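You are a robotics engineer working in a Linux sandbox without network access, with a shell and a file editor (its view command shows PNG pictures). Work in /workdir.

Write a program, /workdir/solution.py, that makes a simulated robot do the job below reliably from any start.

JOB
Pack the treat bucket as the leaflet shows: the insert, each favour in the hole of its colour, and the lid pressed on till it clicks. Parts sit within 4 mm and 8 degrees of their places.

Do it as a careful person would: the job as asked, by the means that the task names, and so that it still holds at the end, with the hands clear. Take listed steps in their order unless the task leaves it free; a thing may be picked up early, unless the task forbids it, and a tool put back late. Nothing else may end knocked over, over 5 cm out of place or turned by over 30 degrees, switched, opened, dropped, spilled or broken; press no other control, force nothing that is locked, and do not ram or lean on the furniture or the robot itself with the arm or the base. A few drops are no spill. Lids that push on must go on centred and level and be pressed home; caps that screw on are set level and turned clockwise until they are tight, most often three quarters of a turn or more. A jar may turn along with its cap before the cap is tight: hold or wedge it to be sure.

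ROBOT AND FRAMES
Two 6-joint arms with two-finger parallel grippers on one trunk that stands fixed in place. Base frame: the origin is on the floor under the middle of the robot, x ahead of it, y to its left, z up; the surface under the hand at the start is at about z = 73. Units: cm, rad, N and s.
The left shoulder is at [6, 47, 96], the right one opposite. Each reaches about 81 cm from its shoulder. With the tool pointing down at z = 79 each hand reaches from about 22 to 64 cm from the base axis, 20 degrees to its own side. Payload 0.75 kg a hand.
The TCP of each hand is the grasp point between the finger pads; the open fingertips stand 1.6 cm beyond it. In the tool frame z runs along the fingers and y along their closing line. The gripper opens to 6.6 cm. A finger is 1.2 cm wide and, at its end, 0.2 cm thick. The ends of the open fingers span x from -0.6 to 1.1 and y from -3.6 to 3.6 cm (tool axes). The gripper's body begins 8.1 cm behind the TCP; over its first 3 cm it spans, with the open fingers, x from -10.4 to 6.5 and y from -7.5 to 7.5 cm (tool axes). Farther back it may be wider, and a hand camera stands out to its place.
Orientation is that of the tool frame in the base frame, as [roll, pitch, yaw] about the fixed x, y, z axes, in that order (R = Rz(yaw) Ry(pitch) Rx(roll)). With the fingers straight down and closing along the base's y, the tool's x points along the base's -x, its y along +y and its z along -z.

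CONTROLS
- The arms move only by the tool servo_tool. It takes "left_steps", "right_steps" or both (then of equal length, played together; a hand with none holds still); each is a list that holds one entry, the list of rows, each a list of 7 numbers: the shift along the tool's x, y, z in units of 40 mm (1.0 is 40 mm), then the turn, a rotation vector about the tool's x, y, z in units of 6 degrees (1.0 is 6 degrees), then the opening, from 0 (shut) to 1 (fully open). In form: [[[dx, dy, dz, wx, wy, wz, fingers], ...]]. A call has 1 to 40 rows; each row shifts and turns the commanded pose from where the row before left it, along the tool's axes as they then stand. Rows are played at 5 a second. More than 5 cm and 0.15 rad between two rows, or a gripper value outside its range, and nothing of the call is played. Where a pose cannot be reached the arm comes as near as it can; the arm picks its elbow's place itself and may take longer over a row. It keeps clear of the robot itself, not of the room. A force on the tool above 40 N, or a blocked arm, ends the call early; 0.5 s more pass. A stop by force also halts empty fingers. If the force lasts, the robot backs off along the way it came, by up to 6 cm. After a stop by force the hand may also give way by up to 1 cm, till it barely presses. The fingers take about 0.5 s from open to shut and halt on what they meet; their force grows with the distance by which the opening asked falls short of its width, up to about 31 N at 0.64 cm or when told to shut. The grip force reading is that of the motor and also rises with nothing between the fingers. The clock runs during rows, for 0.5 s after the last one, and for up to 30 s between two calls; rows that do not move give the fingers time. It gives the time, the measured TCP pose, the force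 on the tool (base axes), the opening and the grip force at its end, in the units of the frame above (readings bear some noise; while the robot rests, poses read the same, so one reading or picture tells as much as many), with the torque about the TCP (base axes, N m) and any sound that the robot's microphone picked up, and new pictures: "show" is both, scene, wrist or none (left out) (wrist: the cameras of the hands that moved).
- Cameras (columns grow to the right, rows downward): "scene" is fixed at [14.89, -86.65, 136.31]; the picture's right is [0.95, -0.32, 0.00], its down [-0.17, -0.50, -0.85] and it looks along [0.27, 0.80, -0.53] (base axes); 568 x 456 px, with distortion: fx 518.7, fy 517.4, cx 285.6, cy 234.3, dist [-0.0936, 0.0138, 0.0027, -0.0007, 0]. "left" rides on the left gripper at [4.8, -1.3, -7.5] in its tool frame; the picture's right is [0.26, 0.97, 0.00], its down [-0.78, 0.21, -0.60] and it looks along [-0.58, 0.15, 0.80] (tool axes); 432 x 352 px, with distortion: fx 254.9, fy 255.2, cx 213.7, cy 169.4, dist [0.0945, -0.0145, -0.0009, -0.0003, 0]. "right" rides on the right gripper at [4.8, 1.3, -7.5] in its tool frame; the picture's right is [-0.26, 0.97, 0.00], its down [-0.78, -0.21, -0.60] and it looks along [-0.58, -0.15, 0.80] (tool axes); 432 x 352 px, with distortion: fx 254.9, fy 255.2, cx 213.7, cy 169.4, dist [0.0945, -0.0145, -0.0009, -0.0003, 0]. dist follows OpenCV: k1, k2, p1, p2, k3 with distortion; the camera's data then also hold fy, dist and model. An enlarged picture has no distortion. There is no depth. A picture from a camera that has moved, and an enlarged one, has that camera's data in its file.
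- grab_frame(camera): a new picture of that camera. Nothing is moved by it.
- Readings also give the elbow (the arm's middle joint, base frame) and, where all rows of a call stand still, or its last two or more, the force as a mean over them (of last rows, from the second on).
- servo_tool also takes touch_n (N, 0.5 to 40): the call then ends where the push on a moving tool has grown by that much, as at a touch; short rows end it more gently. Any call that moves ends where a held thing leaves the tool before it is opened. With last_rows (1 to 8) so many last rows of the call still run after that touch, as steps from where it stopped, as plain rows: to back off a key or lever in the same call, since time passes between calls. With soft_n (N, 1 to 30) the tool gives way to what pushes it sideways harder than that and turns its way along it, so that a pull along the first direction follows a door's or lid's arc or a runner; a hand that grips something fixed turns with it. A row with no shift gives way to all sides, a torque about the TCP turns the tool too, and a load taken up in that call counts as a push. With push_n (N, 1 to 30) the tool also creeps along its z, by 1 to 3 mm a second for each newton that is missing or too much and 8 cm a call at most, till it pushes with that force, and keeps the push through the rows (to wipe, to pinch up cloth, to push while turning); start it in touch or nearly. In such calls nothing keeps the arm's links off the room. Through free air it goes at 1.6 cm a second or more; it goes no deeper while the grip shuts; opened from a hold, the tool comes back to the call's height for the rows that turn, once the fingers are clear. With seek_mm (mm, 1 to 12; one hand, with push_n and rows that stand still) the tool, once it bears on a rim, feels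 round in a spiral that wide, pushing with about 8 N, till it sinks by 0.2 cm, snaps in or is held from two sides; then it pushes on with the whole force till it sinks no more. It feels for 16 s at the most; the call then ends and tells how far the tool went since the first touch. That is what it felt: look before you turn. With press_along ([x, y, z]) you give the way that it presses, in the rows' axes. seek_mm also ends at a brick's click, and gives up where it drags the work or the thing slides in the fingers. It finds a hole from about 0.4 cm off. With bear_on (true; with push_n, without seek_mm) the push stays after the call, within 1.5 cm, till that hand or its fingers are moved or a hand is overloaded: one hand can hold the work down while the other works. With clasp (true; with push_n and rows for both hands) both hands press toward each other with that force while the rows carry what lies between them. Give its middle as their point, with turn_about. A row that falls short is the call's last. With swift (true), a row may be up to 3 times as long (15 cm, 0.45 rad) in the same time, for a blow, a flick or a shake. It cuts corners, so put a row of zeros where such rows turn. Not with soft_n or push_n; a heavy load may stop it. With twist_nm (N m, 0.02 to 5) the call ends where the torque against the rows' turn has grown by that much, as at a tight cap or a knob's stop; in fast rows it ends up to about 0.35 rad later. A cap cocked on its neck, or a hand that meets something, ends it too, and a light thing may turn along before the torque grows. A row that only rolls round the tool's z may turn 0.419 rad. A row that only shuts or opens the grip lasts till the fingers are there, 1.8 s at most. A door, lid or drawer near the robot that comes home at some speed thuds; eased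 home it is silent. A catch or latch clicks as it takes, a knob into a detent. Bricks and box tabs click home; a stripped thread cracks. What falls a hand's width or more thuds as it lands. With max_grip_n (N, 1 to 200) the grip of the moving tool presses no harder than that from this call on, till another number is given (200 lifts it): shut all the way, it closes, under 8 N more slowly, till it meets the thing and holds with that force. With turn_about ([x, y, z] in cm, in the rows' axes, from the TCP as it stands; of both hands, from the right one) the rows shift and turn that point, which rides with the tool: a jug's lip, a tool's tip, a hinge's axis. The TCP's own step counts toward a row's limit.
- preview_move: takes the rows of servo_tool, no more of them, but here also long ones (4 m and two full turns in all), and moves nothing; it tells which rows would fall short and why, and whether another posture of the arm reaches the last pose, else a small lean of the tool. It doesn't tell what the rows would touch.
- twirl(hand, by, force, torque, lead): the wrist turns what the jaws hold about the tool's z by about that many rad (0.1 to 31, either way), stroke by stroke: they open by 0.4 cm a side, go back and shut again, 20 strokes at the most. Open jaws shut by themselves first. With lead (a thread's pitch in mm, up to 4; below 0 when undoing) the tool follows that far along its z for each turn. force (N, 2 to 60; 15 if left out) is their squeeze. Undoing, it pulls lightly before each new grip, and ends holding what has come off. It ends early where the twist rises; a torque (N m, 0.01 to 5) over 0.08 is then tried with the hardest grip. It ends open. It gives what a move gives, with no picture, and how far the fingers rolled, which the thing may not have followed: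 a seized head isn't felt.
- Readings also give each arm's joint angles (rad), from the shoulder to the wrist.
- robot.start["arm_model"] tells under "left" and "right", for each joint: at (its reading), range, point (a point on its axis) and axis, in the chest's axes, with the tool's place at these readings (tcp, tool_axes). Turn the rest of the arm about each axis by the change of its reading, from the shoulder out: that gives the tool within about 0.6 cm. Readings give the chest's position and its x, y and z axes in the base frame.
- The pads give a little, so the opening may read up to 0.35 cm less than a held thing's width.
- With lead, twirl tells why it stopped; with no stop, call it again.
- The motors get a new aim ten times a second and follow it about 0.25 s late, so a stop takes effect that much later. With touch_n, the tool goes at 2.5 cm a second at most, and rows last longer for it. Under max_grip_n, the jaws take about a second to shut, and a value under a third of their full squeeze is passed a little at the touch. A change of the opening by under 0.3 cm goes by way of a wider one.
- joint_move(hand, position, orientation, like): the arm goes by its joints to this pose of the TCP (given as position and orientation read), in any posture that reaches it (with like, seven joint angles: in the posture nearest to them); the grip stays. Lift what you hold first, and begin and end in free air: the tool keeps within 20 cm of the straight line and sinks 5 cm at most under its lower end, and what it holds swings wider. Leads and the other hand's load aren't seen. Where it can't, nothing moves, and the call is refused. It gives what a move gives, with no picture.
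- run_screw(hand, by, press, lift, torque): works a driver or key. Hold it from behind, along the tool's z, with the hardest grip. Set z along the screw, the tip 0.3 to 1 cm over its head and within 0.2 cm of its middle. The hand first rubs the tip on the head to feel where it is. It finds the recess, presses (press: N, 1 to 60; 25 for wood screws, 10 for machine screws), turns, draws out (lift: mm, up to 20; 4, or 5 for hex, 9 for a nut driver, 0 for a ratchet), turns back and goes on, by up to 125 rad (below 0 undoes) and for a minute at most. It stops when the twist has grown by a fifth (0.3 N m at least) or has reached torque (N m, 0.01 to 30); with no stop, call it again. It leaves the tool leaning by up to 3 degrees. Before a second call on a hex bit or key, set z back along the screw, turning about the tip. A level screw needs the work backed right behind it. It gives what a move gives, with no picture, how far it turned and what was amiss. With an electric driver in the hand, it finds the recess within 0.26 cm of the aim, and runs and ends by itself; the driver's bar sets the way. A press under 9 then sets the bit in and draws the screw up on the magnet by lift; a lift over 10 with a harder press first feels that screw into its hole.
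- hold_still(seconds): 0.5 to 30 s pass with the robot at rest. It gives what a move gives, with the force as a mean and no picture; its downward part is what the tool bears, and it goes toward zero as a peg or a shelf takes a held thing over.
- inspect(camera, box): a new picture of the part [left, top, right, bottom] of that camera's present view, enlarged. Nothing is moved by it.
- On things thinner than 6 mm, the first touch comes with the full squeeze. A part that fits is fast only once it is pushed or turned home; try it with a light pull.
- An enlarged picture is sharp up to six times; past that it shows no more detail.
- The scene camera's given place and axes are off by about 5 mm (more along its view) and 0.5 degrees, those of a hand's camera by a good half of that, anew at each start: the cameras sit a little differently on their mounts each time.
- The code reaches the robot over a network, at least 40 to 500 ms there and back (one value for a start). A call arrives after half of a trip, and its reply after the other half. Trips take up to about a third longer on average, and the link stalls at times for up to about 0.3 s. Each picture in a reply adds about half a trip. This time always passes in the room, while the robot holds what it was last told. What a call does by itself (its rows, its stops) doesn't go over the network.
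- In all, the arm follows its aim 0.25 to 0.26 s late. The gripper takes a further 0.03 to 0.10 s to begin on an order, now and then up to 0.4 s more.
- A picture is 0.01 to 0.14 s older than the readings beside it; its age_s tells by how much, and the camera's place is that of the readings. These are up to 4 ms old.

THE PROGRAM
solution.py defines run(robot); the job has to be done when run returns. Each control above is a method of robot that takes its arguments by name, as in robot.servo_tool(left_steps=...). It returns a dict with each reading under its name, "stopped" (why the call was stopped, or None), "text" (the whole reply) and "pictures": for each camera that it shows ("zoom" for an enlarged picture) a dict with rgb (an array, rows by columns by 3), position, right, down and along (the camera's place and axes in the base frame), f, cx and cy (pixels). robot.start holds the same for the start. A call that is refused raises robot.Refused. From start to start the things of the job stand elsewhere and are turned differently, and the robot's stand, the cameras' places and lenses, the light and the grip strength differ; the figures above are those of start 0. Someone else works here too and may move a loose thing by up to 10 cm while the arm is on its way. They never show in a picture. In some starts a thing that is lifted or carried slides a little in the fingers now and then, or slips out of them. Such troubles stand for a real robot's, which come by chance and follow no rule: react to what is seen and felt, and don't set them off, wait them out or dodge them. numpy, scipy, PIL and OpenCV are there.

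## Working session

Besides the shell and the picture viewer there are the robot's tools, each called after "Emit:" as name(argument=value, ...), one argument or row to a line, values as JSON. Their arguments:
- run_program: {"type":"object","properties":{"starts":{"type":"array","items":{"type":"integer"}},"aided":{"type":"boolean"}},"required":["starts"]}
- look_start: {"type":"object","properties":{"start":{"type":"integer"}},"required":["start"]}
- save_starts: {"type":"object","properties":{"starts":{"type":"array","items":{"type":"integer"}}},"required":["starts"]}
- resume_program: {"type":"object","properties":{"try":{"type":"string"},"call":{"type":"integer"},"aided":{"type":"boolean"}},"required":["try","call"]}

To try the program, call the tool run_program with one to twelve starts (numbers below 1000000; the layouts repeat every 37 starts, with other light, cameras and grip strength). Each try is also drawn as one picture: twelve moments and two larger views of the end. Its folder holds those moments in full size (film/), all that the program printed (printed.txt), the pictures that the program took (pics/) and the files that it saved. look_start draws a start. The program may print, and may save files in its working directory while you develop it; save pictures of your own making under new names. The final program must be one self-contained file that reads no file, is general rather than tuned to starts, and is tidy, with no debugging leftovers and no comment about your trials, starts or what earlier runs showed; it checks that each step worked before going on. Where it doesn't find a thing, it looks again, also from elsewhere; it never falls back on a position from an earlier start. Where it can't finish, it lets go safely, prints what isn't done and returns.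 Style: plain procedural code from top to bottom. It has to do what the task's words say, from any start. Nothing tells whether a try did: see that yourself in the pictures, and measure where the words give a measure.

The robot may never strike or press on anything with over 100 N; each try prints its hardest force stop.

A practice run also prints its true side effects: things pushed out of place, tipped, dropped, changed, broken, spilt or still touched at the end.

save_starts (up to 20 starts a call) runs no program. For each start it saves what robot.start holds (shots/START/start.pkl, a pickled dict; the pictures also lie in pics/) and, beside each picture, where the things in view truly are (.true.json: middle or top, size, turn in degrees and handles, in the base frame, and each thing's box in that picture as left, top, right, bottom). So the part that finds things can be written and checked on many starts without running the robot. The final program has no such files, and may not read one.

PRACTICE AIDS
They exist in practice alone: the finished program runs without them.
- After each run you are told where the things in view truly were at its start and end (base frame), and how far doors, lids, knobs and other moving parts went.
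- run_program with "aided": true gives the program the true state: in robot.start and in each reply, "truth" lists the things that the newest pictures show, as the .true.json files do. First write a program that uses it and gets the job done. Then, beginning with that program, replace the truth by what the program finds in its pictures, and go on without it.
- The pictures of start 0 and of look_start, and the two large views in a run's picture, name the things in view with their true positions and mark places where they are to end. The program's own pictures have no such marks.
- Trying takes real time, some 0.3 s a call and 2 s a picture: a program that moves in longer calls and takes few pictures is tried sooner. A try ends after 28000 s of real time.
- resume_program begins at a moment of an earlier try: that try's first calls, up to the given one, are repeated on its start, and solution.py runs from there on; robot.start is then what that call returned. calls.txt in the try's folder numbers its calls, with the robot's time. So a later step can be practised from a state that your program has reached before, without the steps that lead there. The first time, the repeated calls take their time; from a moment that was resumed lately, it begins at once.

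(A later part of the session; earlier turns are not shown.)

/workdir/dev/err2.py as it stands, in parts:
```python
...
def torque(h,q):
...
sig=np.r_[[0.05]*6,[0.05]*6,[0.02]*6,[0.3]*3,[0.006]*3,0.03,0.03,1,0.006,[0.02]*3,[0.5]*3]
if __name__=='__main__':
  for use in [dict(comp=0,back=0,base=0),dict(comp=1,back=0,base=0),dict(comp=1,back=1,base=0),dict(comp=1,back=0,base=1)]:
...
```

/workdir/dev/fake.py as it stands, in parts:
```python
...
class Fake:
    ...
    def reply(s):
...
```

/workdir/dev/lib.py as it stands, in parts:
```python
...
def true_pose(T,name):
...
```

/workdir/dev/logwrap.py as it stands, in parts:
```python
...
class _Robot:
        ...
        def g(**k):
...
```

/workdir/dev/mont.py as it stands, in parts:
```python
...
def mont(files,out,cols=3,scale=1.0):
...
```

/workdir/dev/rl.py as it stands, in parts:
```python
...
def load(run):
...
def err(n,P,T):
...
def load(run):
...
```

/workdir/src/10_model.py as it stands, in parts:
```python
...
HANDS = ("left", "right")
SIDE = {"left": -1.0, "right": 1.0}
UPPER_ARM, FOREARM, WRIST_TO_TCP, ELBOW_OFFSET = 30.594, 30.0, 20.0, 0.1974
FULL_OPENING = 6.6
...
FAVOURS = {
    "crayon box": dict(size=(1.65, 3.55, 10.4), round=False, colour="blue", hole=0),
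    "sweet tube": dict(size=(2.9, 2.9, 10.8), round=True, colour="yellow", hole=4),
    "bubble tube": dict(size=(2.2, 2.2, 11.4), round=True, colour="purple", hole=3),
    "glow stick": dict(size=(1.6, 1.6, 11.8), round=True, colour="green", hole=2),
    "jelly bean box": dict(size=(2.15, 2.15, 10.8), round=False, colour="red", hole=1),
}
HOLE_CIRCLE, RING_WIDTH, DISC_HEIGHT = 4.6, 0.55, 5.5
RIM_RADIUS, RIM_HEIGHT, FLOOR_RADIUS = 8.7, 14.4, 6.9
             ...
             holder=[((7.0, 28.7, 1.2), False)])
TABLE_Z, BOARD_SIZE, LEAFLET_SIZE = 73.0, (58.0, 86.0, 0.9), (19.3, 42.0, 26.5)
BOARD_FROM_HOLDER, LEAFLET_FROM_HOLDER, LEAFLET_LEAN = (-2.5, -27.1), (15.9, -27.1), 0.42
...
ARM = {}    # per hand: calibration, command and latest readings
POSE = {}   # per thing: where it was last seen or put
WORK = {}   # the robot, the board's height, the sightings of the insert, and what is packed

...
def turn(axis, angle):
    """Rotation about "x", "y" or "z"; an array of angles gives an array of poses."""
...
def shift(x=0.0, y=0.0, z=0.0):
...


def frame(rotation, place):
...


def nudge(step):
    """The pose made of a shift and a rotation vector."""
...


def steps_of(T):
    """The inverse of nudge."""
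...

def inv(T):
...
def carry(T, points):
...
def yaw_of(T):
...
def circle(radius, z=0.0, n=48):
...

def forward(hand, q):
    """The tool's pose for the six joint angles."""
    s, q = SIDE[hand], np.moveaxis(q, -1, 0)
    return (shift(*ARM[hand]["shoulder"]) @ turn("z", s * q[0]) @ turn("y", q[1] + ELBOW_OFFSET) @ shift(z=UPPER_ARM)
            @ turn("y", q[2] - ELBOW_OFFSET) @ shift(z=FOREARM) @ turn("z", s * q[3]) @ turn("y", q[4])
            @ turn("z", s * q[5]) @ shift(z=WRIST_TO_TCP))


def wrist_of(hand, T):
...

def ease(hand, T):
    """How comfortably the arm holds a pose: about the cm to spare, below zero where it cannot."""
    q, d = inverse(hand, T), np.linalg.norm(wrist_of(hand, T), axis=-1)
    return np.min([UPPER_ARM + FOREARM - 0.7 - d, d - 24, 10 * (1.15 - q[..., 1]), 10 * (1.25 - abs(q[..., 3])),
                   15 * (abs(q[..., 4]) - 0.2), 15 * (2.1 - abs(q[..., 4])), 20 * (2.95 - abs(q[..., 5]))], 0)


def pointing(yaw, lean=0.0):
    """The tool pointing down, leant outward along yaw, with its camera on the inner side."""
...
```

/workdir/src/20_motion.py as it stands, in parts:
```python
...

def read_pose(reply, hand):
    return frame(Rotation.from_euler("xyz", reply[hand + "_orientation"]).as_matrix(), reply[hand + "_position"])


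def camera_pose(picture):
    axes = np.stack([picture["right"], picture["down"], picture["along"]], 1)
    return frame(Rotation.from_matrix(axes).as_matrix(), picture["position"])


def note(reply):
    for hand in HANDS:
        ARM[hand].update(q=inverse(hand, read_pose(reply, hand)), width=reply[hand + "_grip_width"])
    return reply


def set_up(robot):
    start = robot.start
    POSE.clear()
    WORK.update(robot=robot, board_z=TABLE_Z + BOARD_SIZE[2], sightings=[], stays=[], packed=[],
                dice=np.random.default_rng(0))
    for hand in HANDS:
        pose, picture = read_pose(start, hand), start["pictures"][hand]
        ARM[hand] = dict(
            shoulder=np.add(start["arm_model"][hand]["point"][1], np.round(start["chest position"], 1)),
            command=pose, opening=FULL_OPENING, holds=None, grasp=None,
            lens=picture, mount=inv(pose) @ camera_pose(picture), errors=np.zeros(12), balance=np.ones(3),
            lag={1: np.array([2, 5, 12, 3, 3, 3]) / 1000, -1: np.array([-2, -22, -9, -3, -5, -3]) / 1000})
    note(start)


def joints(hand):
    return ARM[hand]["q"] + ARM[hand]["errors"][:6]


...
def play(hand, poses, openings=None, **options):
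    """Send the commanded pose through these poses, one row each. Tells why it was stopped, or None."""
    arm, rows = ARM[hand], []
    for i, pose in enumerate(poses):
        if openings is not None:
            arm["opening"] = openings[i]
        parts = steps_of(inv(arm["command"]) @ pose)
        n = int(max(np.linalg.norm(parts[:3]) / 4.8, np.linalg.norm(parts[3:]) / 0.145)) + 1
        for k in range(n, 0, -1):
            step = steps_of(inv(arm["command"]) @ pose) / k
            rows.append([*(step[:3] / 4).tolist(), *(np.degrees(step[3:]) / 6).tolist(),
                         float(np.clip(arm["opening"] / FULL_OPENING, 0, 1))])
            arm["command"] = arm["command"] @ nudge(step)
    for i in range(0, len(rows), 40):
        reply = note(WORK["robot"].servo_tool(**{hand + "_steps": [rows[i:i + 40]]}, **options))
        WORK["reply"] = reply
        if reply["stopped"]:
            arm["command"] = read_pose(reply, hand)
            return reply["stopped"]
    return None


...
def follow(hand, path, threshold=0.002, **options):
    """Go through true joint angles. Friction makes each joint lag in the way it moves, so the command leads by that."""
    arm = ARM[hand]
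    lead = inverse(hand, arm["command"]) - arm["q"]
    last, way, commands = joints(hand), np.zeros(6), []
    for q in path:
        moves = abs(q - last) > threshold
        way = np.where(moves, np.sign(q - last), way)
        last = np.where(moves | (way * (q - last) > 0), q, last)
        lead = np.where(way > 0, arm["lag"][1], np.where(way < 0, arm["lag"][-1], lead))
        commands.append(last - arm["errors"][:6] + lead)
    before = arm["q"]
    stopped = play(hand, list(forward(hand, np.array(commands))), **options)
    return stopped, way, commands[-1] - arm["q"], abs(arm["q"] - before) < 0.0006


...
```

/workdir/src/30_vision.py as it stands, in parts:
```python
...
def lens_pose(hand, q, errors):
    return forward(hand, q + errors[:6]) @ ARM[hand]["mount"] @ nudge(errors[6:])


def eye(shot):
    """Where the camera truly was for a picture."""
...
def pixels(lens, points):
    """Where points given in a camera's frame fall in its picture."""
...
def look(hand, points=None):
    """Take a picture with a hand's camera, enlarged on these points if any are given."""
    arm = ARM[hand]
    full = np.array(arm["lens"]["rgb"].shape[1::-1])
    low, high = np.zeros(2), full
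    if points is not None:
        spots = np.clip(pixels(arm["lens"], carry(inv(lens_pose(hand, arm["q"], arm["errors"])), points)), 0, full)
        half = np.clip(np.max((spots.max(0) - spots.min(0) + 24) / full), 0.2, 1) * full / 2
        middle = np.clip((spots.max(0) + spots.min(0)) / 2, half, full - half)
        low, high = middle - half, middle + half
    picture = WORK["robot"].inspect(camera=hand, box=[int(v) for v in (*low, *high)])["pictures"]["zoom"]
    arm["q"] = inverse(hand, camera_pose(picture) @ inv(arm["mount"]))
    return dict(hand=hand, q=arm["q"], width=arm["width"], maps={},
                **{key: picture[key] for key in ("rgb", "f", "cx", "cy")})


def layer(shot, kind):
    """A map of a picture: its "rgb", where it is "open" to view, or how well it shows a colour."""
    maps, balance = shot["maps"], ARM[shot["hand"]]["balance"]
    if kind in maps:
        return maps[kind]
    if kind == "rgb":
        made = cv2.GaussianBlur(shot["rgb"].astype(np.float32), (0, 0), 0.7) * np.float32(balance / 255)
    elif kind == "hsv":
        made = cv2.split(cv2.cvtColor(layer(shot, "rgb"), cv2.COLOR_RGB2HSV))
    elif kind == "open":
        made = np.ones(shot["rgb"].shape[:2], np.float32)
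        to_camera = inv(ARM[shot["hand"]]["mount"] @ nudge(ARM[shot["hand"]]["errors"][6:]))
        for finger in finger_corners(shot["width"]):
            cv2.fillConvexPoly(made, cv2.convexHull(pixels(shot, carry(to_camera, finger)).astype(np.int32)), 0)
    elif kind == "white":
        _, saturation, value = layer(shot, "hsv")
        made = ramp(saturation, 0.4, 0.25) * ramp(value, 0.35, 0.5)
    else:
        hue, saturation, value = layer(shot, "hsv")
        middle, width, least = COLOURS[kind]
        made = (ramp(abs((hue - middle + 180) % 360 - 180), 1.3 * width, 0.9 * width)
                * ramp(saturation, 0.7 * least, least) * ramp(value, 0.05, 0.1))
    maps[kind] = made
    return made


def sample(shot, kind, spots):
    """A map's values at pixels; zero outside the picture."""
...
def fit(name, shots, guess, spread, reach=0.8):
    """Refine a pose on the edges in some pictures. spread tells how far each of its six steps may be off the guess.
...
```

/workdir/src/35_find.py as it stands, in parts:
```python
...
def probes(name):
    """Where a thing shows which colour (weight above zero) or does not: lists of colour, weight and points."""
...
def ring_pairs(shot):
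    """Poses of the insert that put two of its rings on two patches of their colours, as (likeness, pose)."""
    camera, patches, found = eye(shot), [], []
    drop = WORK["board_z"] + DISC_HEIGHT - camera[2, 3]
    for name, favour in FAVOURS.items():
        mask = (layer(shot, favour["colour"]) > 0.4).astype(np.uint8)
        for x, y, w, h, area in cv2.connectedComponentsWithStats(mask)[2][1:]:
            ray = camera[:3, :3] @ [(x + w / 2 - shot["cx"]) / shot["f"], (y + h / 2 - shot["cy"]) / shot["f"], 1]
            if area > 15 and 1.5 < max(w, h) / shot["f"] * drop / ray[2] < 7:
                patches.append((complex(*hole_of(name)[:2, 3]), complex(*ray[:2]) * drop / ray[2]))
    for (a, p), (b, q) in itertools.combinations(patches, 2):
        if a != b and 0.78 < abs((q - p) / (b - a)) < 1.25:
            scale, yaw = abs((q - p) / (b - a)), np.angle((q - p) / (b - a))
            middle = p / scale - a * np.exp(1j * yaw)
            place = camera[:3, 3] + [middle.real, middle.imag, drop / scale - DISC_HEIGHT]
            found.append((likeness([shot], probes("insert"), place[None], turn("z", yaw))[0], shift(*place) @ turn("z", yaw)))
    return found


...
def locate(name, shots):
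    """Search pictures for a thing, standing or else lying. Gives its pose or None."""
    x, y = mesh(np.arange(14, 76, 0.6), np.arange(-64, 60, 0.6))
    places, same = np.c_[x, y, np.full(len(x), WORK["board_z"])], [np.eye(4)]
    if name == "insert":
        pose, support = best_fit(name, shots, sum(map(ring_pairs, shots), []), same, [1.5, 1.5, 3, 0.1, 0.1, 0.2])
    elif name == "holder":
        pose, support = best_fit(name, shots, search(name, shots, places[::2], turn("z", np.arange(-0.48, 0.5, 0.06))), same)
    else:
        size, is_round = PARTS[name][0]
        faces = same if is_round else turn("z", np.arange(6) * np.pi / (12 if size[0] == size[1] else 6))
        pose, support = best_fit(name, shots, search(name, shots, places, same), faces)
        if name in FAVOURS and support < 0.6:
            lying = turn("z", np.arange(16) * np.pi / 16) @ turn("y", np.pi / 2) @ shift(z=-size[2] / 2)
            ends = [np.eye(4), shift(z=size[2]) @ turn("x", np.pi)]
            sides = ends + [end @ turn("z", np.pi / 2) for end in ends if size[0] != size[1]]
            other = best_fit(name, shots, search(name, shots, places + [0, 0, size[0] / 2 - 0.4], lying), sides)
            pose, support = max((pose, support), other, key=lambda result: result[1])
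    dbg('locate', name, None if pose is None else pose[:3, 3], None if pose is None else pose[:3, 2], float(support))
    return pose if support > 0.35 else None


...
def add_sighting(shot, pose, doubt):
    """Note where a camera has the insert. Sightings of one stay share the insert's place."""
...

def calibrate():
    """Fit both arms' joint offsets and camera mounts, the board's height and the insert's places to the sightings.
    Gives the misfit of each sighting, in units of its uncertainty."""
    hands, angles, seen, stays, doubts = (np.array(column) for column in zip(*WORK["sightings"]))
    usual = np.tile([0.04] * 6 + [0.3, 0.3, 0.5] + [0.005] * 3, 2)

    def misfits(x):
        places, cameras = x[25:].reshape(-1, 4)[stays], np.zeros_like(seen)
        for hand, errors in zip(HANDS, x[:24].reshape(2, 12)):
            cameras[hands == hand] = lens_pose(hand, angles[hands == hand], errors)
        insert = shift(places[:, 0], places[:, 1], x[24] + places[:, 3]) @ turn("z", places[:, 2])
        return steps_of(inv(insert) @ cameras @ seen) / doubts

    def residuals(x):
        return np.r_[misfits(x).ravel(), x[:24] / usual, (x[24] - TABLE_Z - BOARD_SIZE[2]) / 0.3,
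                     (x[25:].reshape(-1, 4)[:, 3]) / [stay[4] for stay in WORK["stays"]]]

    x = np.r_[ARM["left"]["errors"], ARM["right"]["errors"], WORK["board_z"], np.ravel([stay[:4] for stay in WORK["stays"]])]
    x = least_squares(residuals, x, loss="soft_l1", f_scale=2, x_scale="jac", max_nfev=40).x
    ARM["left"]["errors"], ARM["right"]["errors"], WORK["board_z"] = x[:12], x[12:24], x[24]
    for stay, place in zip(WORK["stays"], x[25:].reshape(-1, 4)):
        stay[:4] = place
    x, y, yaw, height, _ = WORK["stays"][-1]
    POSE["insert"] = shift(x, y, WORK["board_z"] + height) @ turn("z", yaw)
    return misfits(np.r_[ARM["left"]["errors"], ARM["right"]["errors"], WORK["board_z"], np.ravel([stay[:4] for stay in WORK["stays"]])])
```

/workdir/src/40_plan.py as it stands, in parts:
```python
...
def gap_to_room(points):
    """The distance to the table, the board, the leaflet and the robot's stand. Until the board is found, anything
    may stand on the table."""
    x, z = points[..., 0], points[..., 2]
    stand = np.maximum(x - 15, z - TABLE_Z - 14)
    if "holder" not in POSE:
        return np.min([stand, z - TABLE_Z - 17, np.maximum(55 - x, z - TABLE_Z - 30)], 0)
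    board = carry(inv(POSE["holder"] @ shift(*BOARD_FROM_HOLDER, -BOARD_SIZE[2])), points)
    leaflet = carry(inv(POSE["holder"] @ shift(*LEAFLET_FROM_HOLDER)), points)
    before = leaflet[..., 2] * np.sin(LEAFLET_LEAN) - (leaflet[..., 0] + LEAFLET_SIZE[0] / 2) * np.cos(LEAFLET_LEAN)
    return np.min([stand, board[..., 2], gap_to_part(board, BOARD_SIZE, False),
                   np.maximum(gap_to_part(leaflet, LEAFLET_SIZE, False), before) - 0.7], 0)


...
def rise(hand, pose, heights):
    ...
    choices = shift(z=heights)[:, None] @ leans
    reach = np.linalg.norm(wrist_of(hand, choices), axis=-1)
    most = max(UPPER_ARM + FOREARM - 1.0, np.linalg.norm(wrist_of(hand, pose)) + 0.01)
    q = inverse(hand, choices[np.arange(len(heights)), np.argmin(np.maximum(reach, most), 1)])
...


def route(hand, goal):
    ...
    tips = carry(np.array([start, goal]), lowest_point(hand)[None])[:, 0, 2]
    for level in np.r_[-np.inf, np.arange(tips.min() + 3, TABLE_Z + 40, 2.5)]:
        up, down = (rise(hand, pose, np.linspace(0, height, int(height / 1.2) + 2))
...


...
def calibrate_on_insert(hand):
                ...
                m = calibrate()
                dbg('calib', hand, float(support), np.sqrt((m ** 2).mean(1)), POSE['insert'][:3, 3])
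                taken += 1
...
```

```bash
cd /workdir && python - <<'E'
s=open('src/10_model.py').read()
a=s.index('def forward(hand, q)'); b=s.index('def ease(')
s=s[:a]+'''def chain(hand, q):
    """The tool's pose in the shoulder's frame for the six joint angles."""
    s, q = SIDE[hand], np.moveaxis(q, -1, 0)
    return (turn("z", s * q[0]) @ turn("y", q[1] + ELBOW_OFFSET) @ shift(z=UPPER_ARM) @ turn("y", q[2] - ELBOW_OFFSET)
            @ shift(z=FOREARM) @ turn("z", s * q[3]) @ turn("y", q[4]) @ turn("z", s * q[5]) @ shift(z=WRIST_TO_TCP))


def unchain(hand, T):
    """The inverse of chain, with the elbow up and the forearm rolled by less than a quarter turn."""
    s, wrist = SIDE[hand], T[..., :3, 3] - WRIST_TO_TCP * T[..., :3, 2]
    d = np.minimum(np.linalg.norm(wrist, axis=-1), UPPER_ARM + FOREARM - 1e-3)
    swing = np.arctan2(wrist[..., 1], wrist[..., 0])
    slope = np.arctan2(np.hypot(wrist[..., 0], wrist[..., 1]), wrist[..., 2])
    upper = slope - np.arccos(np.clip((UPPER_ARM ** 2 + d * d - FOREARM ** 2) / (2 * UPPER_ARM * d), -1, 1))
    lower = slope + np.arccos(np.clip((FOREARM ** 2 + d * d - UPPER_ARM ** 2) / (2 * FOREARM * d), -1, 1))
    W = turn("y", -lower) @ turn("z", -swing) @ T
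    bend = np.where(W[..., 0, 2] < 0, -1.0, 1.0)
    return np.stack([s * swing, upper - ELBOW_OFFSET, lower - upper + ELBOW_OFFSET,
                     s * np.arctan2(bend * W[..., 1, 2], bend * W[..., 0, 2]), bend * np.arccos(np.clip(W[..., 2, 2], -1, 1)),
                     s * np.arctan2(bend * W[..., 2, 1], -bend * W[..., 2, 0])], -1)


def forward(hand, q):
    return ARM[hand]["base"] @ chain(hand, q)


def inverse(hand, T):
    return unchain(hand, inv(ARM[hand]["base"]) @ T)


def stretch(hand, T):
    """How far the wrist is from the shoulder."""
    return np.linalg.norm(T[..., :3, 3] - WRIST_TO_TCP * T[..., :3, 2] - ARM[hand]["base"][:3, 3], axis=-1)


'''+s[b:]
s=s.replace('q, d = inverse(hand, T), np.linalg.norm(wrist_of(hand, T), axis=-1)','q, d = inverse(hand, T), stretch(hand, T)').replace('d - 24,','d - 19,').replace('15 * (2.1 - abs(q[..., 4]))','15 * (1.9 - abs(q[..., 4] - 0.18))')
s=s.replace('TABLE_Z, BOARD_SIZE, LEAFLET_SIZE = 73.0, (58.0, 86.0, 0.9), (19.3, 42.0, 26.5)','BOARD_Z, BOARD_SIZE, LEAFLET_SIZE = 73.9, (58.0, 86.0, 0.9), (19.3, 42.0, 26.5)')
s=s.replace("the robot, the board's height, the sightings","the robot, the sightings")
open('src/10_model.py','w').write(s)

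s=open('src/20_motion.py').read()
s=s.replace('''def read_pose(reply, hand):
    return frame(Rotation.from_euler("xyz", reply[hand + "_orientation"]).as_matrix(), reply[hand + "_position"])
''','''def read_pose(reply, hand):
    """The tool's pose as read, in the shoulder's frame."""
    return frame(Rotation.from_euler("xyz", reply[hand + "_orientation"]).as_matrix(),
                 reply[hand + "_position"] - ARM[hand]["shoulder"])
''')
s=s.replace('def camera_pose(picture):','def camera_pose(picture, hand):').replace('picture["position"])','picture["position"] - ARM[hand]["shoulder"])')
s=s.replace('q=inverse(hand, read_pose(reply, hand))','q=unchain(hand, read_pose(reply, hand))')
a=s.index('def set_up'); b=s.index('def joints')
s=s[:a]+'''def set_up(robot):
    start = robot.start
    POSE.clear()
    WORK.update(robot=robot, sightings=[], stays=[], packed=[], dice=np.random.default_rng(0))
    for hand in HANDS:
        shoulder = np.add(start["arm_model"][hand]["point"][1], np.round(start["chest position"], 1))
        ARM[hand] = dict(shoulder=shoulder, base=shift(*shoulder), errors=np.zeros(18), balance=np.ones(3),
                         lens=start["pictures"][hand], opening=FULL_OPENING, holds=None, grasp=None,
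                         lag={1: np.array([2, 5, 12, 3, 3, 3]) / 1000, -1: np.array([-2, -22, -9, -3, -5, -3]) / 1000})
        pose = read_pose(start, hand)
        ARM[hand].update(command=pose, mount=inv(pose) @ camera_pose(start["pictures"][hand], hand))
    note(start)


'''+s[b:]
s=s.replace('lead = inverse(hand, arm["command"])','lead = unchain(hand, arm["command"])').replace('list(forward(hand, np.array(commands)))','list(chain(hand, np.array(commands)))')
open('src/20_motion.py','w').write(s)

s=open('src/30_vision.py').read()
s=s.replace('''    return forward(hand, q + errors[:6]) @ ARM[hand]["mount"] @ nudge(errors[6:])''','''    """A camera's pose for joint readings and errors of the joints, the camera's mount and the arm's base."""
    return (shift(*ARM[hand]["shoulder"]) @ nudge(errors[12:]) @ chain(hand, q + errors[:6])
            @ ARM[hand]["mount"] @ nudge(errors[6:12]))''')
s=s.replace('arm["q"] = inverse(hand, camera_pose(picture) @','arm["q"] = unchain(hand, camera_pose(picture, hand) @').replace('["errors"][6:]))','["errors"][6:12]))')
open('src/30_vision.py','w').write(s)

s=open('src/35_find.py').read()
s=s.replace('WORK["board_z"] + DISC','BOARD_Z + DISC').replace('np.full(len(x), WORK["board_z"])','np.full(len(x), BOARD_Z)')
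a=s.index('def calibrate()')
s=s[:a]+'''def calibrate():
    """Fit both arms' errors and the insert's places to the sightings. A stay is the insert's x, y, height over the
    board and yaw, and how well that height is known."""
    hands, angles, seen, stays, doubts = (np.array(column) for column in zip(*WORK["sightings"]))
    usual = np.tile([0.01, 0.005, 0.007, 0.04, 0.04, 0.04, 0.2, 0.2, 0.35, 0.004, 0.004, 0.004,
                     0.6, 0.6, 0.6, 0.005, 0.005, 0.005], 2)

    def residuals(x):
        places, cameras = x[36:].reshape(-1, 4), np.zeros_like(seen)
        for hand, errors in zip(HANDS, x[:36].reshape(2, 18)):
            cameras[hands == hand] = lens_pose(hand, angles[hands == hand], errors)
        inserts = shift(places[:, 0], places[:, 1], BOARD_Z + places[:, 2]) @ turn("z", places[:, 3])
        misfits = steps_of(inv(inserts[stays]) @ cameras @ seen) / doubts
        return np.r_[np.ravel(misfits / (1 + np.mean(misfits ** 2, 1, keepdims=True) / 9) ** 0.25), x[:36] / usual,
                     places[:, 2] / [stay[4] for stay in WORK["stays"]]]

    x = np.r_[ARM["left"]["errors"], ARM["right"]["errors"], np.ravel([stay[:4] for stay in WORK["stays"]])]
    x = least_squares(residuals, x, x_scale="jac", max_nfev=20).x
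    for hand, errors in zip(HANDS, x[:36].reshape(2, 18)):
        ARM[hand].update(errors=errors, base=shift(*ARM[hand]["shoulder"]) @ nudge(errors[12:]))
    for stay, place in zip(WORK["stays"], x[36:].reshape(-1, 4)):
        stay[:4] = place
    POSE["insert"] = shift(x[-4], x[-3], BOARD_Z + x[-2]) @ turn("z", x[-1])
    return np.sqrt(np.mean(residuals(x)[:6 * len(seen)].reshape(-1, 6) ** 2, 1))
'''
open('src/35_find.py','w').write(s)

s=open('src/40_plan.py').read()
s=s.replace('z - TABLE_Z - 14','z - BOARD_Z - 13').replace('z - TABLE_Z - 17','z - BOARD_Z - 16').replace('z - TABLE_Z - 30','z - BOARD_Z - 29').replace('TABLE_Z + 40','BOARD_Z + 39')
s=s.replace('reach = np.linalg.norm(wrist_of(hand, choices), axis=-1)','reach = stretch(hand, choices)').replace('np.linalg.norm(wrist_of(hand, pose)) + 0.01','stretch(hand, pose) + 0.01')
s=s.replace('np.sqrt((m ** 2).mean(1))','m')
open('src/40_plan.py','w').write(s)
E
sed -i 's/DISC_HEIGHT = 4.6, 0.55, 5.5/DISC_HEIGHT = 4.61, 0.55, 5.45/' src/10_model.py
cat > dev/recal.py <<'E'
from rl import *
def recal(L):
    """redo the calibration of an old survey run with the present code"""
    P=L['shots'][-1]['pose']['insert']; S=[]
    for s in L['shots'][8:]:
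        s['guess']=inv(s['eye'])@P
    for h in HANDS: ARM[h].update(errors=np.r_[ARM[h]['errors'][:12],np.zeros(6)],base=shift(*ARM[h]['shoulder']))
    WORK['sightings']=[]; WORK['stays']=[[P[0,3],P[1,3],0,yaw_of(P),0.01]]
    for s in L['shots'][8:]:
        pose,sup,d=fit('insert',[s],P,[1,1,3,.1,.1,.1],0.6)
        if sup>0.5: add_sighting(s,pose,d)
    return calibrate()
def gauge(L):
    return POSE['insert']@inv(true_pose(L['T0'],'insert'))
E
cat > dev/t5.py <<'E'
from recal import *
for d in sorted(glob.glob('runs/009_*')):
    L=load(d); S=L['shots'][:8]; t=time.time(); o=[]; m=recal(L); G=gauge(L)
    sup=[]; lib.dbg=lambda *a: sup.append(a[-1])
    for n in ['holder','bucket','lid',*FAVOURS]:
        P=locate(n,S); o.append(n[:3]+' '+err(n,P,G@true_pose(L['T0'],n))+' s%.2f'%sup[-1])
    print(L['n'],'m%.1f'%m.mean(),'|'.join(o),'%.0fs'%(time.time()-t))
E
python dev/t5.py
python - <<'E'
import sys; sys.path.insert(0,'/workdir/dev')
from rl import *
ims=[]
for r in ('009_start6','009_start31'):
    L=load(r); ims+=[s['rgb'][...,::-1].copy() for s in L['shots'][:8]]
mont(ims,'/workdir/out/m.png',4)
E
```

```text
14 m0.7 hol 0.2/-0.2 t0 y-0 s0.84|buc 0.5/-0.3 t2 s0.96|lid 0.1/-0.2 t1 s0.67|cra 1.1/-0.1 t12 y61 s0.53|swe 0.2/-0.2 t0 s0.64|bub 0.1/-0.3 t1 s0.47|glo 0.1/-0.1 t0 s0.65|jel 0.1/-0.1 t0 y0 s0.54 10s
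17 m0.4 hol 0.1/0.0 t1 y-0 s0.71|buc NONE s0.00|lid 0.3/-0.0 t1 s0.66|cra 0.2/-0.0 t1 y-6 s0.93|swe 0.1/-0.1 t0 s0.78|bub 0.1/-0.0 t1 s0.50|glo 0.1/-0.0 t1 s0.72|jel 0.1/-0.1 t0 y5 s0.61 6s
2 m0.4 hol 0.1/-0.1 t0 y-0 s0.79|buc 0.5/-0.1 t1 s0.97|lid 0.3/-0.2 t1 s0.76|cra 0.2/-0.2 t0 y-2 s0.66|swe 0.2/-0.3 t179 s0.93|bub 0.1/-0.2 t1 s0.53|glo 0.1/-0.1 t0 s0.69|jel 0.1/-0.2 t0 y3 s0.51 9s
21 m0.6 hol 0.2/0.0 t0 y-1 s0.80|buc 0.3/-0.1 t2 s0.97|lid 0.5/-0.2 t1 s0.74|cra 0.3/-0.1 t0 y-3 s0.86|swe 0.3/0.1 t0 s0.75|bub 0.2/-0.0 t0 s0.52|glo 0.2/0.0 t0 s0.71|jel 0.2/-0.1 t1 y-2 s0.49 7s
27 m0.5 hol 0.1/-0.0 t0 y0 s0.81|buc 0.2/-0.1 t1 s0.95|lid 0.2/-0.2 t0 s0.70|cra 0.1/-0.1 t0 y7 s0.60|swe 0.1/-0.1 t178 s0.92|bub 0.2/-0.2 t1 s0.40|glo 0.1/-0.1 t1 s0.73|jel 0.0/-0.2 t0 y-1 s0.54 10s
28 m0.6 hol 0.2/0.0 t2 y-1 s0.77|buc 0.3/0.1 t1 s1.00|lid 0.2/-0.2 t1 s0.79|cra 0.1/0.1 t0 y-1 s0.81|swe 0.1/0.1 t0 s0.86|bub 0.1/-0.0 t0 s0.57|glo 0.2/0.1 t1 s0.68|jel 0.1/-0.2 t0 y-8 s0.49 7s
31 m0.5 hol 0.1/-0.1 t0 y0 s0.74|buc NONE s0.00|lid 0.1/-0.2 t1 s0.82|cra 0.1/-0.2 t0 y-3 s0.55|swe 0.1/0.1 t0 s0.71|bub 0.1/-0.1 t1 s0.50|glo 0.0/-0.0 t0 s0.71|jel 0.1/-0.2 t0 y-4 s0.51 9s
36 m0.6 hol 0.1/-0.1 t1 y0 s0.74|buc 0.4/-0.1 t1 s0.99|lid 0.5/-0.2 t1 s0.85|cra 0.2/-0.0 t0 y-4 s0.75|swe 0.1/0.0 t1 s0.46|bub 0.1/-0.1 t0 s0.48|glo 0.2/-0.0 t0 s0.69|jel 0.2/-0.1 t1 y-13 s0.56 9s
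6 m0.5 hol 0.1/-0.1 t0 y-0 s0.84|buc 0.3/-0.1 t1 s0.98|lid 0.1/-0.4 t2 s0.80|cra 0.1/-0.1 t0 y-1 s0.73|swe 0.2/-0.1 t1 s0.55|bub 0.1/-0.2 t1 s0.40|glo 0.1/-0.0 t0 s0.66|jel 0.1/-0.1 t0 y1 s0.53 9s
8 m0.6 hol 0.1/-0.1 t1 y-1 s0.80|buc 0.2/-0.2 t1 s1.00|lid 0.3/-0.3 t0 s0.60|cra 0.2/-0.1 t1 y-1 s0.72|swe 0.2/-0.1 t3 s0.89|bub 0.2/-0.2 t0 s0.55|glo 0.1/-0.1 t0 s0.75|jel 0.1/-0.3 t1 y1 s0.50 10s
```

View /workdir/out/m.png

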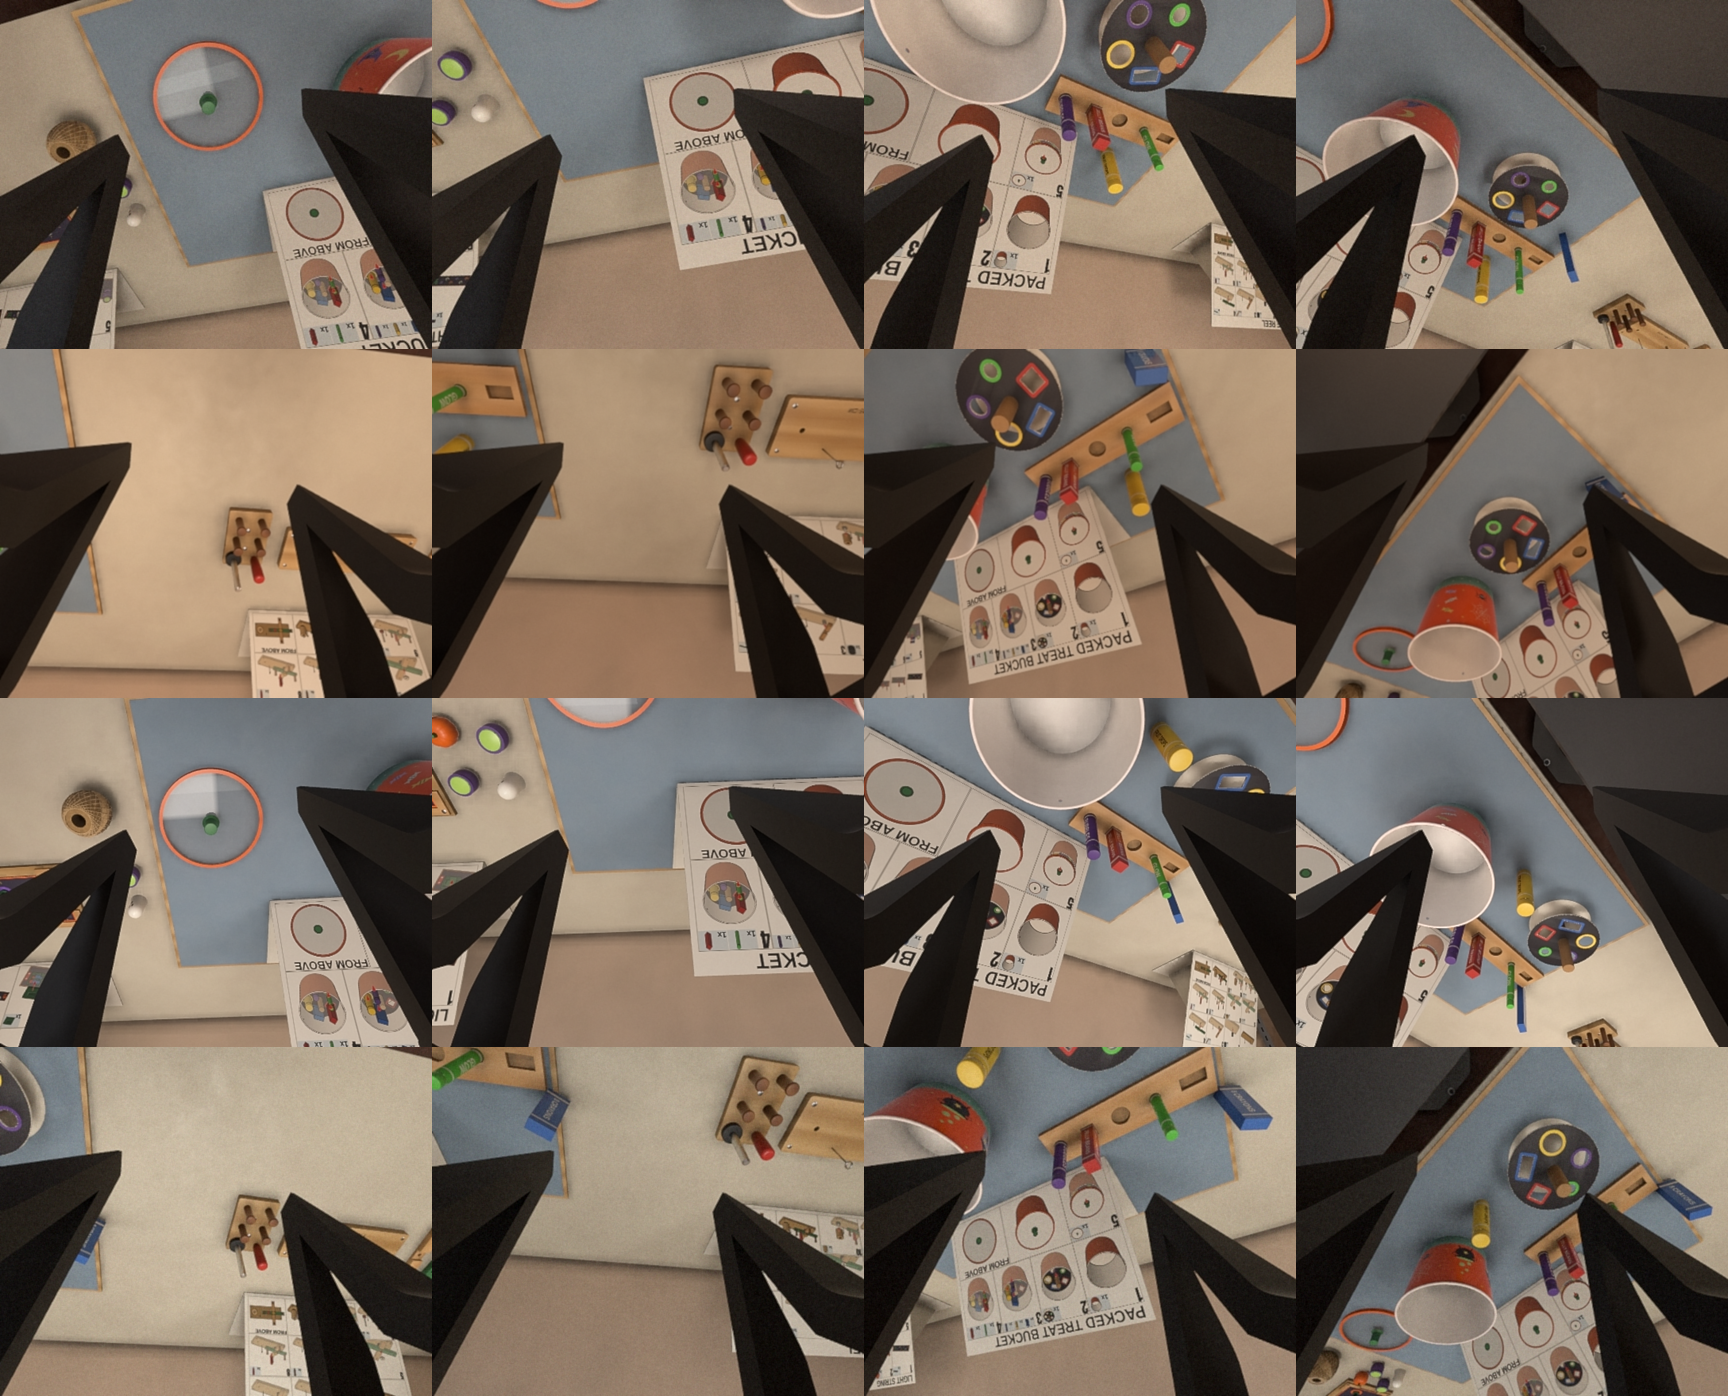

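```bash
cd /workdir && cat > dev/t9.py <<'E'
from recal import *
import err2
rows=[]
def lagdata(L):
    out=[]
    cmd={h:read_pose(L['start'],h) for h in HANDS}
    for n,k,r in L['calls']:
        if n!='servo_tool': continue
        for h in HANDS:
            if h+'_steps' in k:
                Q=[unchain(h,cmd[h])]
                for row in k[h+'_steps'][0]:
                    cmd[h]=cmd[h]@nudge(np.r_[np.array(row[:3])*4,np.radians(np.array(row[3:6])*6)]); Q.append(unchain(h,cmd[h]))
                Q=np.array(Q); q=unchain(h,read_pose(r,h))
                if r['stopped']: cmd[h]=read_pose(r,h); continue
                out.append(dict(h=h,Q=Q,q=q,tq=err2.torque(h,q),r=r,n=L['n']))
    return out
if __name__=='__main__':
  D=[]; C=[]
  for d in sorted(glob.glob('runs/009_*')):
    L=load(d); D+=lagdata(L); recal(L)
    for h in HANDS:
        v={}
        for s in L['shots'][8:]:
            if s['hand']!=h: continue
            tc=inv(eye(s))@POSE['insert']
            for key,pts in [('mat',circle(9.5,0,60)),('disc',circle(7.0,5.45,40))]+[(c,p) for c,w,p in probes('insert')]:
                u=pixels(s,carry(tc,pts)); ok=sample(s,'open',u)>0.9; v.setdefault(key,[]).append(sample(s,'rgb',u)[ok])
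        C.append({k:np.median(np.vstack(x),0) for k,x in v.items()})
  print('mat',np.mean([c['mat'] for c in C],0),np.std([c['mat'] for c in C],0),'disc',np.mean([c['disc'] for c in C],0))
  for ref in (None,'mat','disc'):
    for col in ('blue','red','green','purple','yellow','mat'):
        a=np.array([c[col]*(1 if ref is None else np.mean([k[ref] for k in C],0)/c[ref]) for c in C],np.float32)
        hs=cv2.cvtColor(a[None],cv2.COLOR_RGB2HSV)[0]; hs[:,0]=(hs[:,0]+40)%360-40; print(ref,col,hs.min(0),hs.max(0))
  import matplotlib; matplotlib.use('agg'); import matplotlib.pyplot as plt
  f,ax=plt.subplots(2,3,figsize=(15,8))
  for j,a in enumerate(ax.ravel()):
    for e in D:
        if len(e['Q'])<4 or len(e['Q'])>40: continue
        v=e['Q'][-1,j]-e['Q'][-3,j]
        if abs(v)>0.004: a.plot(e['tq'][j] if j in(1,2,3,4) else v,1000*(e['Q'][-1,j]-e['q'][j]),'^' if v>0 else 'v',color=plt.cm.tab20(e['n']%10*2+(e['h']=='left')),ms=4)
    a.grid()
  plt.tight_layout(); plt.savefig('out/m.png',dpi=90)
E
python dev/t9.py
```

```text
mat [0.4  0.41 0.42] [0.04 0.05 0.06] disc [0.24 0.21 0.21]
None blue [215.62   0.48   0.47] [221.48   0.59   0.68]
None red [2.12 0.63 0.6 ] [7.88 0.75 0.84]
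None green [96.1   0.53  0.58] [108.96   0.62   0.77]
None purple [263.29   0.34   0.37] [302.32   0.43   0.55]
None yellow [39.9   0.59  0.8 ] [48.92  0.75  0.99]
None mat [-39.35   0.01   0.34] [267.85   0.17   0.54]
mat blue [215.57   0.48   0.51] [222.34   0.61   0.75]
mat red [1.9  0.63 0.63] [6.69 0.71 0.86]
mat green [98.95  0.54  0.57] [111.01   0.61   0.85]
mat purple [260.85   0.36   0.42] [281.8    0.46   0.62]
mat yellow [41.75  0.54  0.77] [55.28  0.71  1.04]
mat mat [209.77   0.04   0.42] [209.77   0.04   0.42]
disc blue [216.63   0.48   0.54] [221.72   0.57   0.64]
disc red [3.25 0.66 0.66] [7.09 0.7  0.75]
disc green [101.07   0.55   0.61] [105.5    0.6    0.74]
disc purple [272.22   0.36   0.46] [277.9    0.41   0.51]
disc yellow [43.06  0.55  0.8 ] [49.43  0.7   0.96]
disc mat [-17.03   0.     0.32] [272.29   0.13   0.48]Traceback (most recent call last):
  File "/workdir/dev/t9.py", line 35, in <module>
    import matplotlib; matplotlib.use('agg'); import matplotlib.pyplot as plt
    ^^^^^^^^^^^^^^^^^
ModuleNotFoundError: No module named 'matplotlib'
```

```bash
cd /workdir && cat > dev/t10.py <<'E'
from t9 import *
D=[]
for d in sorted(glob.glob('runs/009_*')): D+=lagdata(load(d))
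for j in range(6):
    X=[];y=[];g=[]
    for e in D:
        if len(e['Q'])<4 or len(e['Q'])>40: continue
        v=e['Q'][-1,j]-e['Q'][-3,j]
        if abs(v)>0.004: s=np.sign(v); X.append([1,e['tq'][j],s,s*abs(e['tq'][j]),v]); y.append(1000*(e['Q'][-1,j]-e['q'][j])); g.append((e['n'],e['h']))
    X=np.array(X);y=np.array(y); c=np.linalg.lstsq(X,y,rcond=None)[0]
    R=[];Cs=[]
    for k in set(g):
        m=np.array([a==k for a in g]); A=X[m][:,[0,2]] if j not in(1,2) else X[m][:,[1,3]]; r=(y-X@c)[m]; cc=np.linalg.lstsq(A,r,rcond=None)[0]; R+=list(r-A@cc); Cs.append(cc)
    print(j,len(y),'tq',np.percentile(X[:,1],[5,95]),'coef[1,tq,s,s|tq|,v]',c,'res',np.std(y-X@c).round(2),'per-arm',np.std(R).round(2),np.std(Cs,0))
E
python dev/t10.py
```

```text
0 235 tq [0. 0.] coef[1,tq,s,s|tq|,v] [   1.46   -0.      3.62    0.   -136.29] res 5.45 per-arm 4.42 [3.14 0.95]
1 231 tq [1.77 8.02] coef[1,tq,s,s|tq|,v] [  7.44  -2.2    6.83   0.9  -36.29] res 4.96 per-arm 3.76 [0.72 0.3 ]
2 229 tq [3.03 3.53] coef[1,tq,s,s|tq|,v] [ 7.76 -3.52 -0.96  1.93  2.77] res 6.59 per-arm 5.55 [0.95 0.52]
3 153 tq [-0.32  0.35] coef[1,tq,s,s|tq|,v] [  2.28  10.46   2.07 -16.23  11.7 ] res 11.61 per-arm 7.96 [7.31 4.43]
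4 223 tq [-0.13  0.33] coef[1,tq,s,s|tq|,v] [ -0.5   -1.03   5.16 -10.59  18.33] res 5.46 per-arm 4.9 [2.08 1.4 ]
5 188 tq [-0.04  0.03] coef[1,tq,s,s|tq|,v] [   0.21 -153.67    0.38  104.76   -7.69] res 10.81 per-arm 9.15 [5.03 2.88]
```

```bash
cd /workdir && cat > dev/t11.py <<'E'
from t9 import *
G={}
for d in sorted(glob.glob('runs/009_*')):
    L=load(d)
    for e in lagdata(L):
        if 4<=len(e['Q'])<=40: e['S']=read_pose(L['start'],e['h']); G.setdefault((e['n'],e['h']),[]).append(e)
C=np.zeros((6,4))
def lag(k,x):
    E=G[k]; h=k[1]; S=E[0]['S']; M=S@nudge(x)@inv(S)
    return unchain(h,M@chain(h,np.array([e['Q'][-1] for e in E])))-np.array([e['q'] for e in E])
def feats(k):
    E=G[k]; v=np.array([e['Q'][-1]-e['Q'][-3] for e in E]); tq=np.array([e['tq'] for e in E]); s=np.sign(v)
    return np.stack([1+0*v,tq,s,s*abs(tq)],-1),abs(v)>0.004
X={k:np.zeros(6) for k in G}
for it in range(6):
    F=np.concatenate([feats(k)[0] for k in G]); ok=np.concatenate([feats(k)[1] for k in G]); Y=np.concatenate([lag(k,X[k]) for k in G])*1000
    for j in range(6): C[j]=np.linalg.lstsq(F[ok[:,j],j],Y[ok[:,j],j],rcond=None)[0]
    print([np.std((Y[:,j]-F[:,j]@C[j])[ok[:,j]]).round(1) for j in range(6)])
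    for k in G:
        f,o=feats(k); X[k]=least_squares(lambda x:(1000*lag(k,x)-np.sum(f*C,-1))[o],X[k],loss='soft_l1',f_scale=2).x
print(C)
for k in list(G)[:12]:
    S=G[k][0]['S']; print(k,X[k][:3],1000*X[k][3:],'cmd rpy',1000*steps_of(inv(pointing(0))@S@nudge(X[k]))[3:],'read',1000*steps_of(inv(pointing(0))@S)[3:])
E
python dev/t11.py
```

```text
[np.float64(6.0), np.float64(5.0), np.float64(6.6), np.float64(11.6), np.float64(5.5), np.float64(10.8)]
[np.float64(3.7), np.float64(3.2), np.float64(4.4), np.float64(6.1), np.float64(4.2), np.float64(6.8)]
[np.float64(3.3), np.float64(3.1), np.float64(4.3), np.float64(5.3), np.float64(3.9), np.float64(6.0)]
[np.float64(3.0), np.float64(3.0), np.float64(4.3), np.float64(4.9), np.float64(3.8), np.float64(5.6)]
[np.float64(2.8), np.float64(2.9), np.float64(4.3), np.float64(4.7), np.float64(3.7), np.float64(5.4)]
[np.float64(2.7), np.float64(2.9), np.float64(4.3), np.float64(4.5), np.float64(3.7), np.float64(5.2)]
[[  2.59   0.     1.61   0.  ]
 [  1.69  -2.3    4.99   1.17]
 [ 19.14  -7.76 -11.18   5.58]
 [  2.23 -10.37   2.25  -0.59]
 [ -1.63  -2.44   4.36  -1.08]
 [  0.19 -78.6    2.49   7.19]]
(14, 'left') [ 0.04 -0.09 -0.53] [-12.53 -11.12  -0.03] cmd rpy [ 5.08 11.87 -3.77] read [17.63 22.97 -3.79]
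(14, 'right') [-0.09  0.16 -0.58] [-15.69 -10.09  -1.73] cmd rpy [-3.11 -3.08 -5.38] read [12.61  6.98 -3.64]
(17, 'left') [-0.08 -0.12 -0.32] [  5.08 -11.28   3.14] cmd rpy [-0.49  2.73  2.58] read [-5.59 14.   -0.55]
(17, 'right') [ 0.13 -0.01 -0.69] [-19.27  -5.42  -1.89] cmd rpy [-3.68  1.61 -7.51] read [15.61  6.96 -5.65]
(2, 'left') [-0.06 -0.17 -0.56] [16.37 -8.87 -0.13] cmd rpy [ 3.78 -1.87  0.5 ] read [-12.59   7.     0.64]
(2, 'right') [ 0.13  0.06 -0.5 ] [-13.65  -5.26   0.14] cmd rpy [-0.04  3.74 -4.49] read [13.61  8.97 -4.65]
(21, 'left') [ 0.19 -0.17 -0.67] [15.83 -5.76  4.63] cmd rpy [ 2.25  4.28 10.25] read [-13.62   9.96   5.66]
(21, 'right') [ 0.03  0.17 -0.52] [ -1.84 -14.9   -1.59] cmd rpy [ 2.74 -0.9  -3.24] read [ 4.6  14.   -1.62]
(27, 'left') [-0.02 -0.14 -0.5 ] [  5.64 -15.56   1.47] cmd rpy [ 0.06 -1.55  0.92] read [-5.59 14.   -0.55]
(27, 'right') [ 0.11  0.12 -0.96] [-18.07  -8.15   0.51] cmd rpy [-4.47  1.85 -3.12] read [13.61  9.98 -3.66]
(28, 'left') [-0.03 -0.14 -0.57] [ 15.03 -11.78   0.97] cmd rpy [ 2.44 -0.76  6.62] read [-12.62  10.96   5.66]
(28, 'right') [ 0.11  0.14 -0.55] [-12.98  -9.11  -0.63] cmd rpy [-2.39 -2.1  -6.26] read [10.61  6.97 -5.63]
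```

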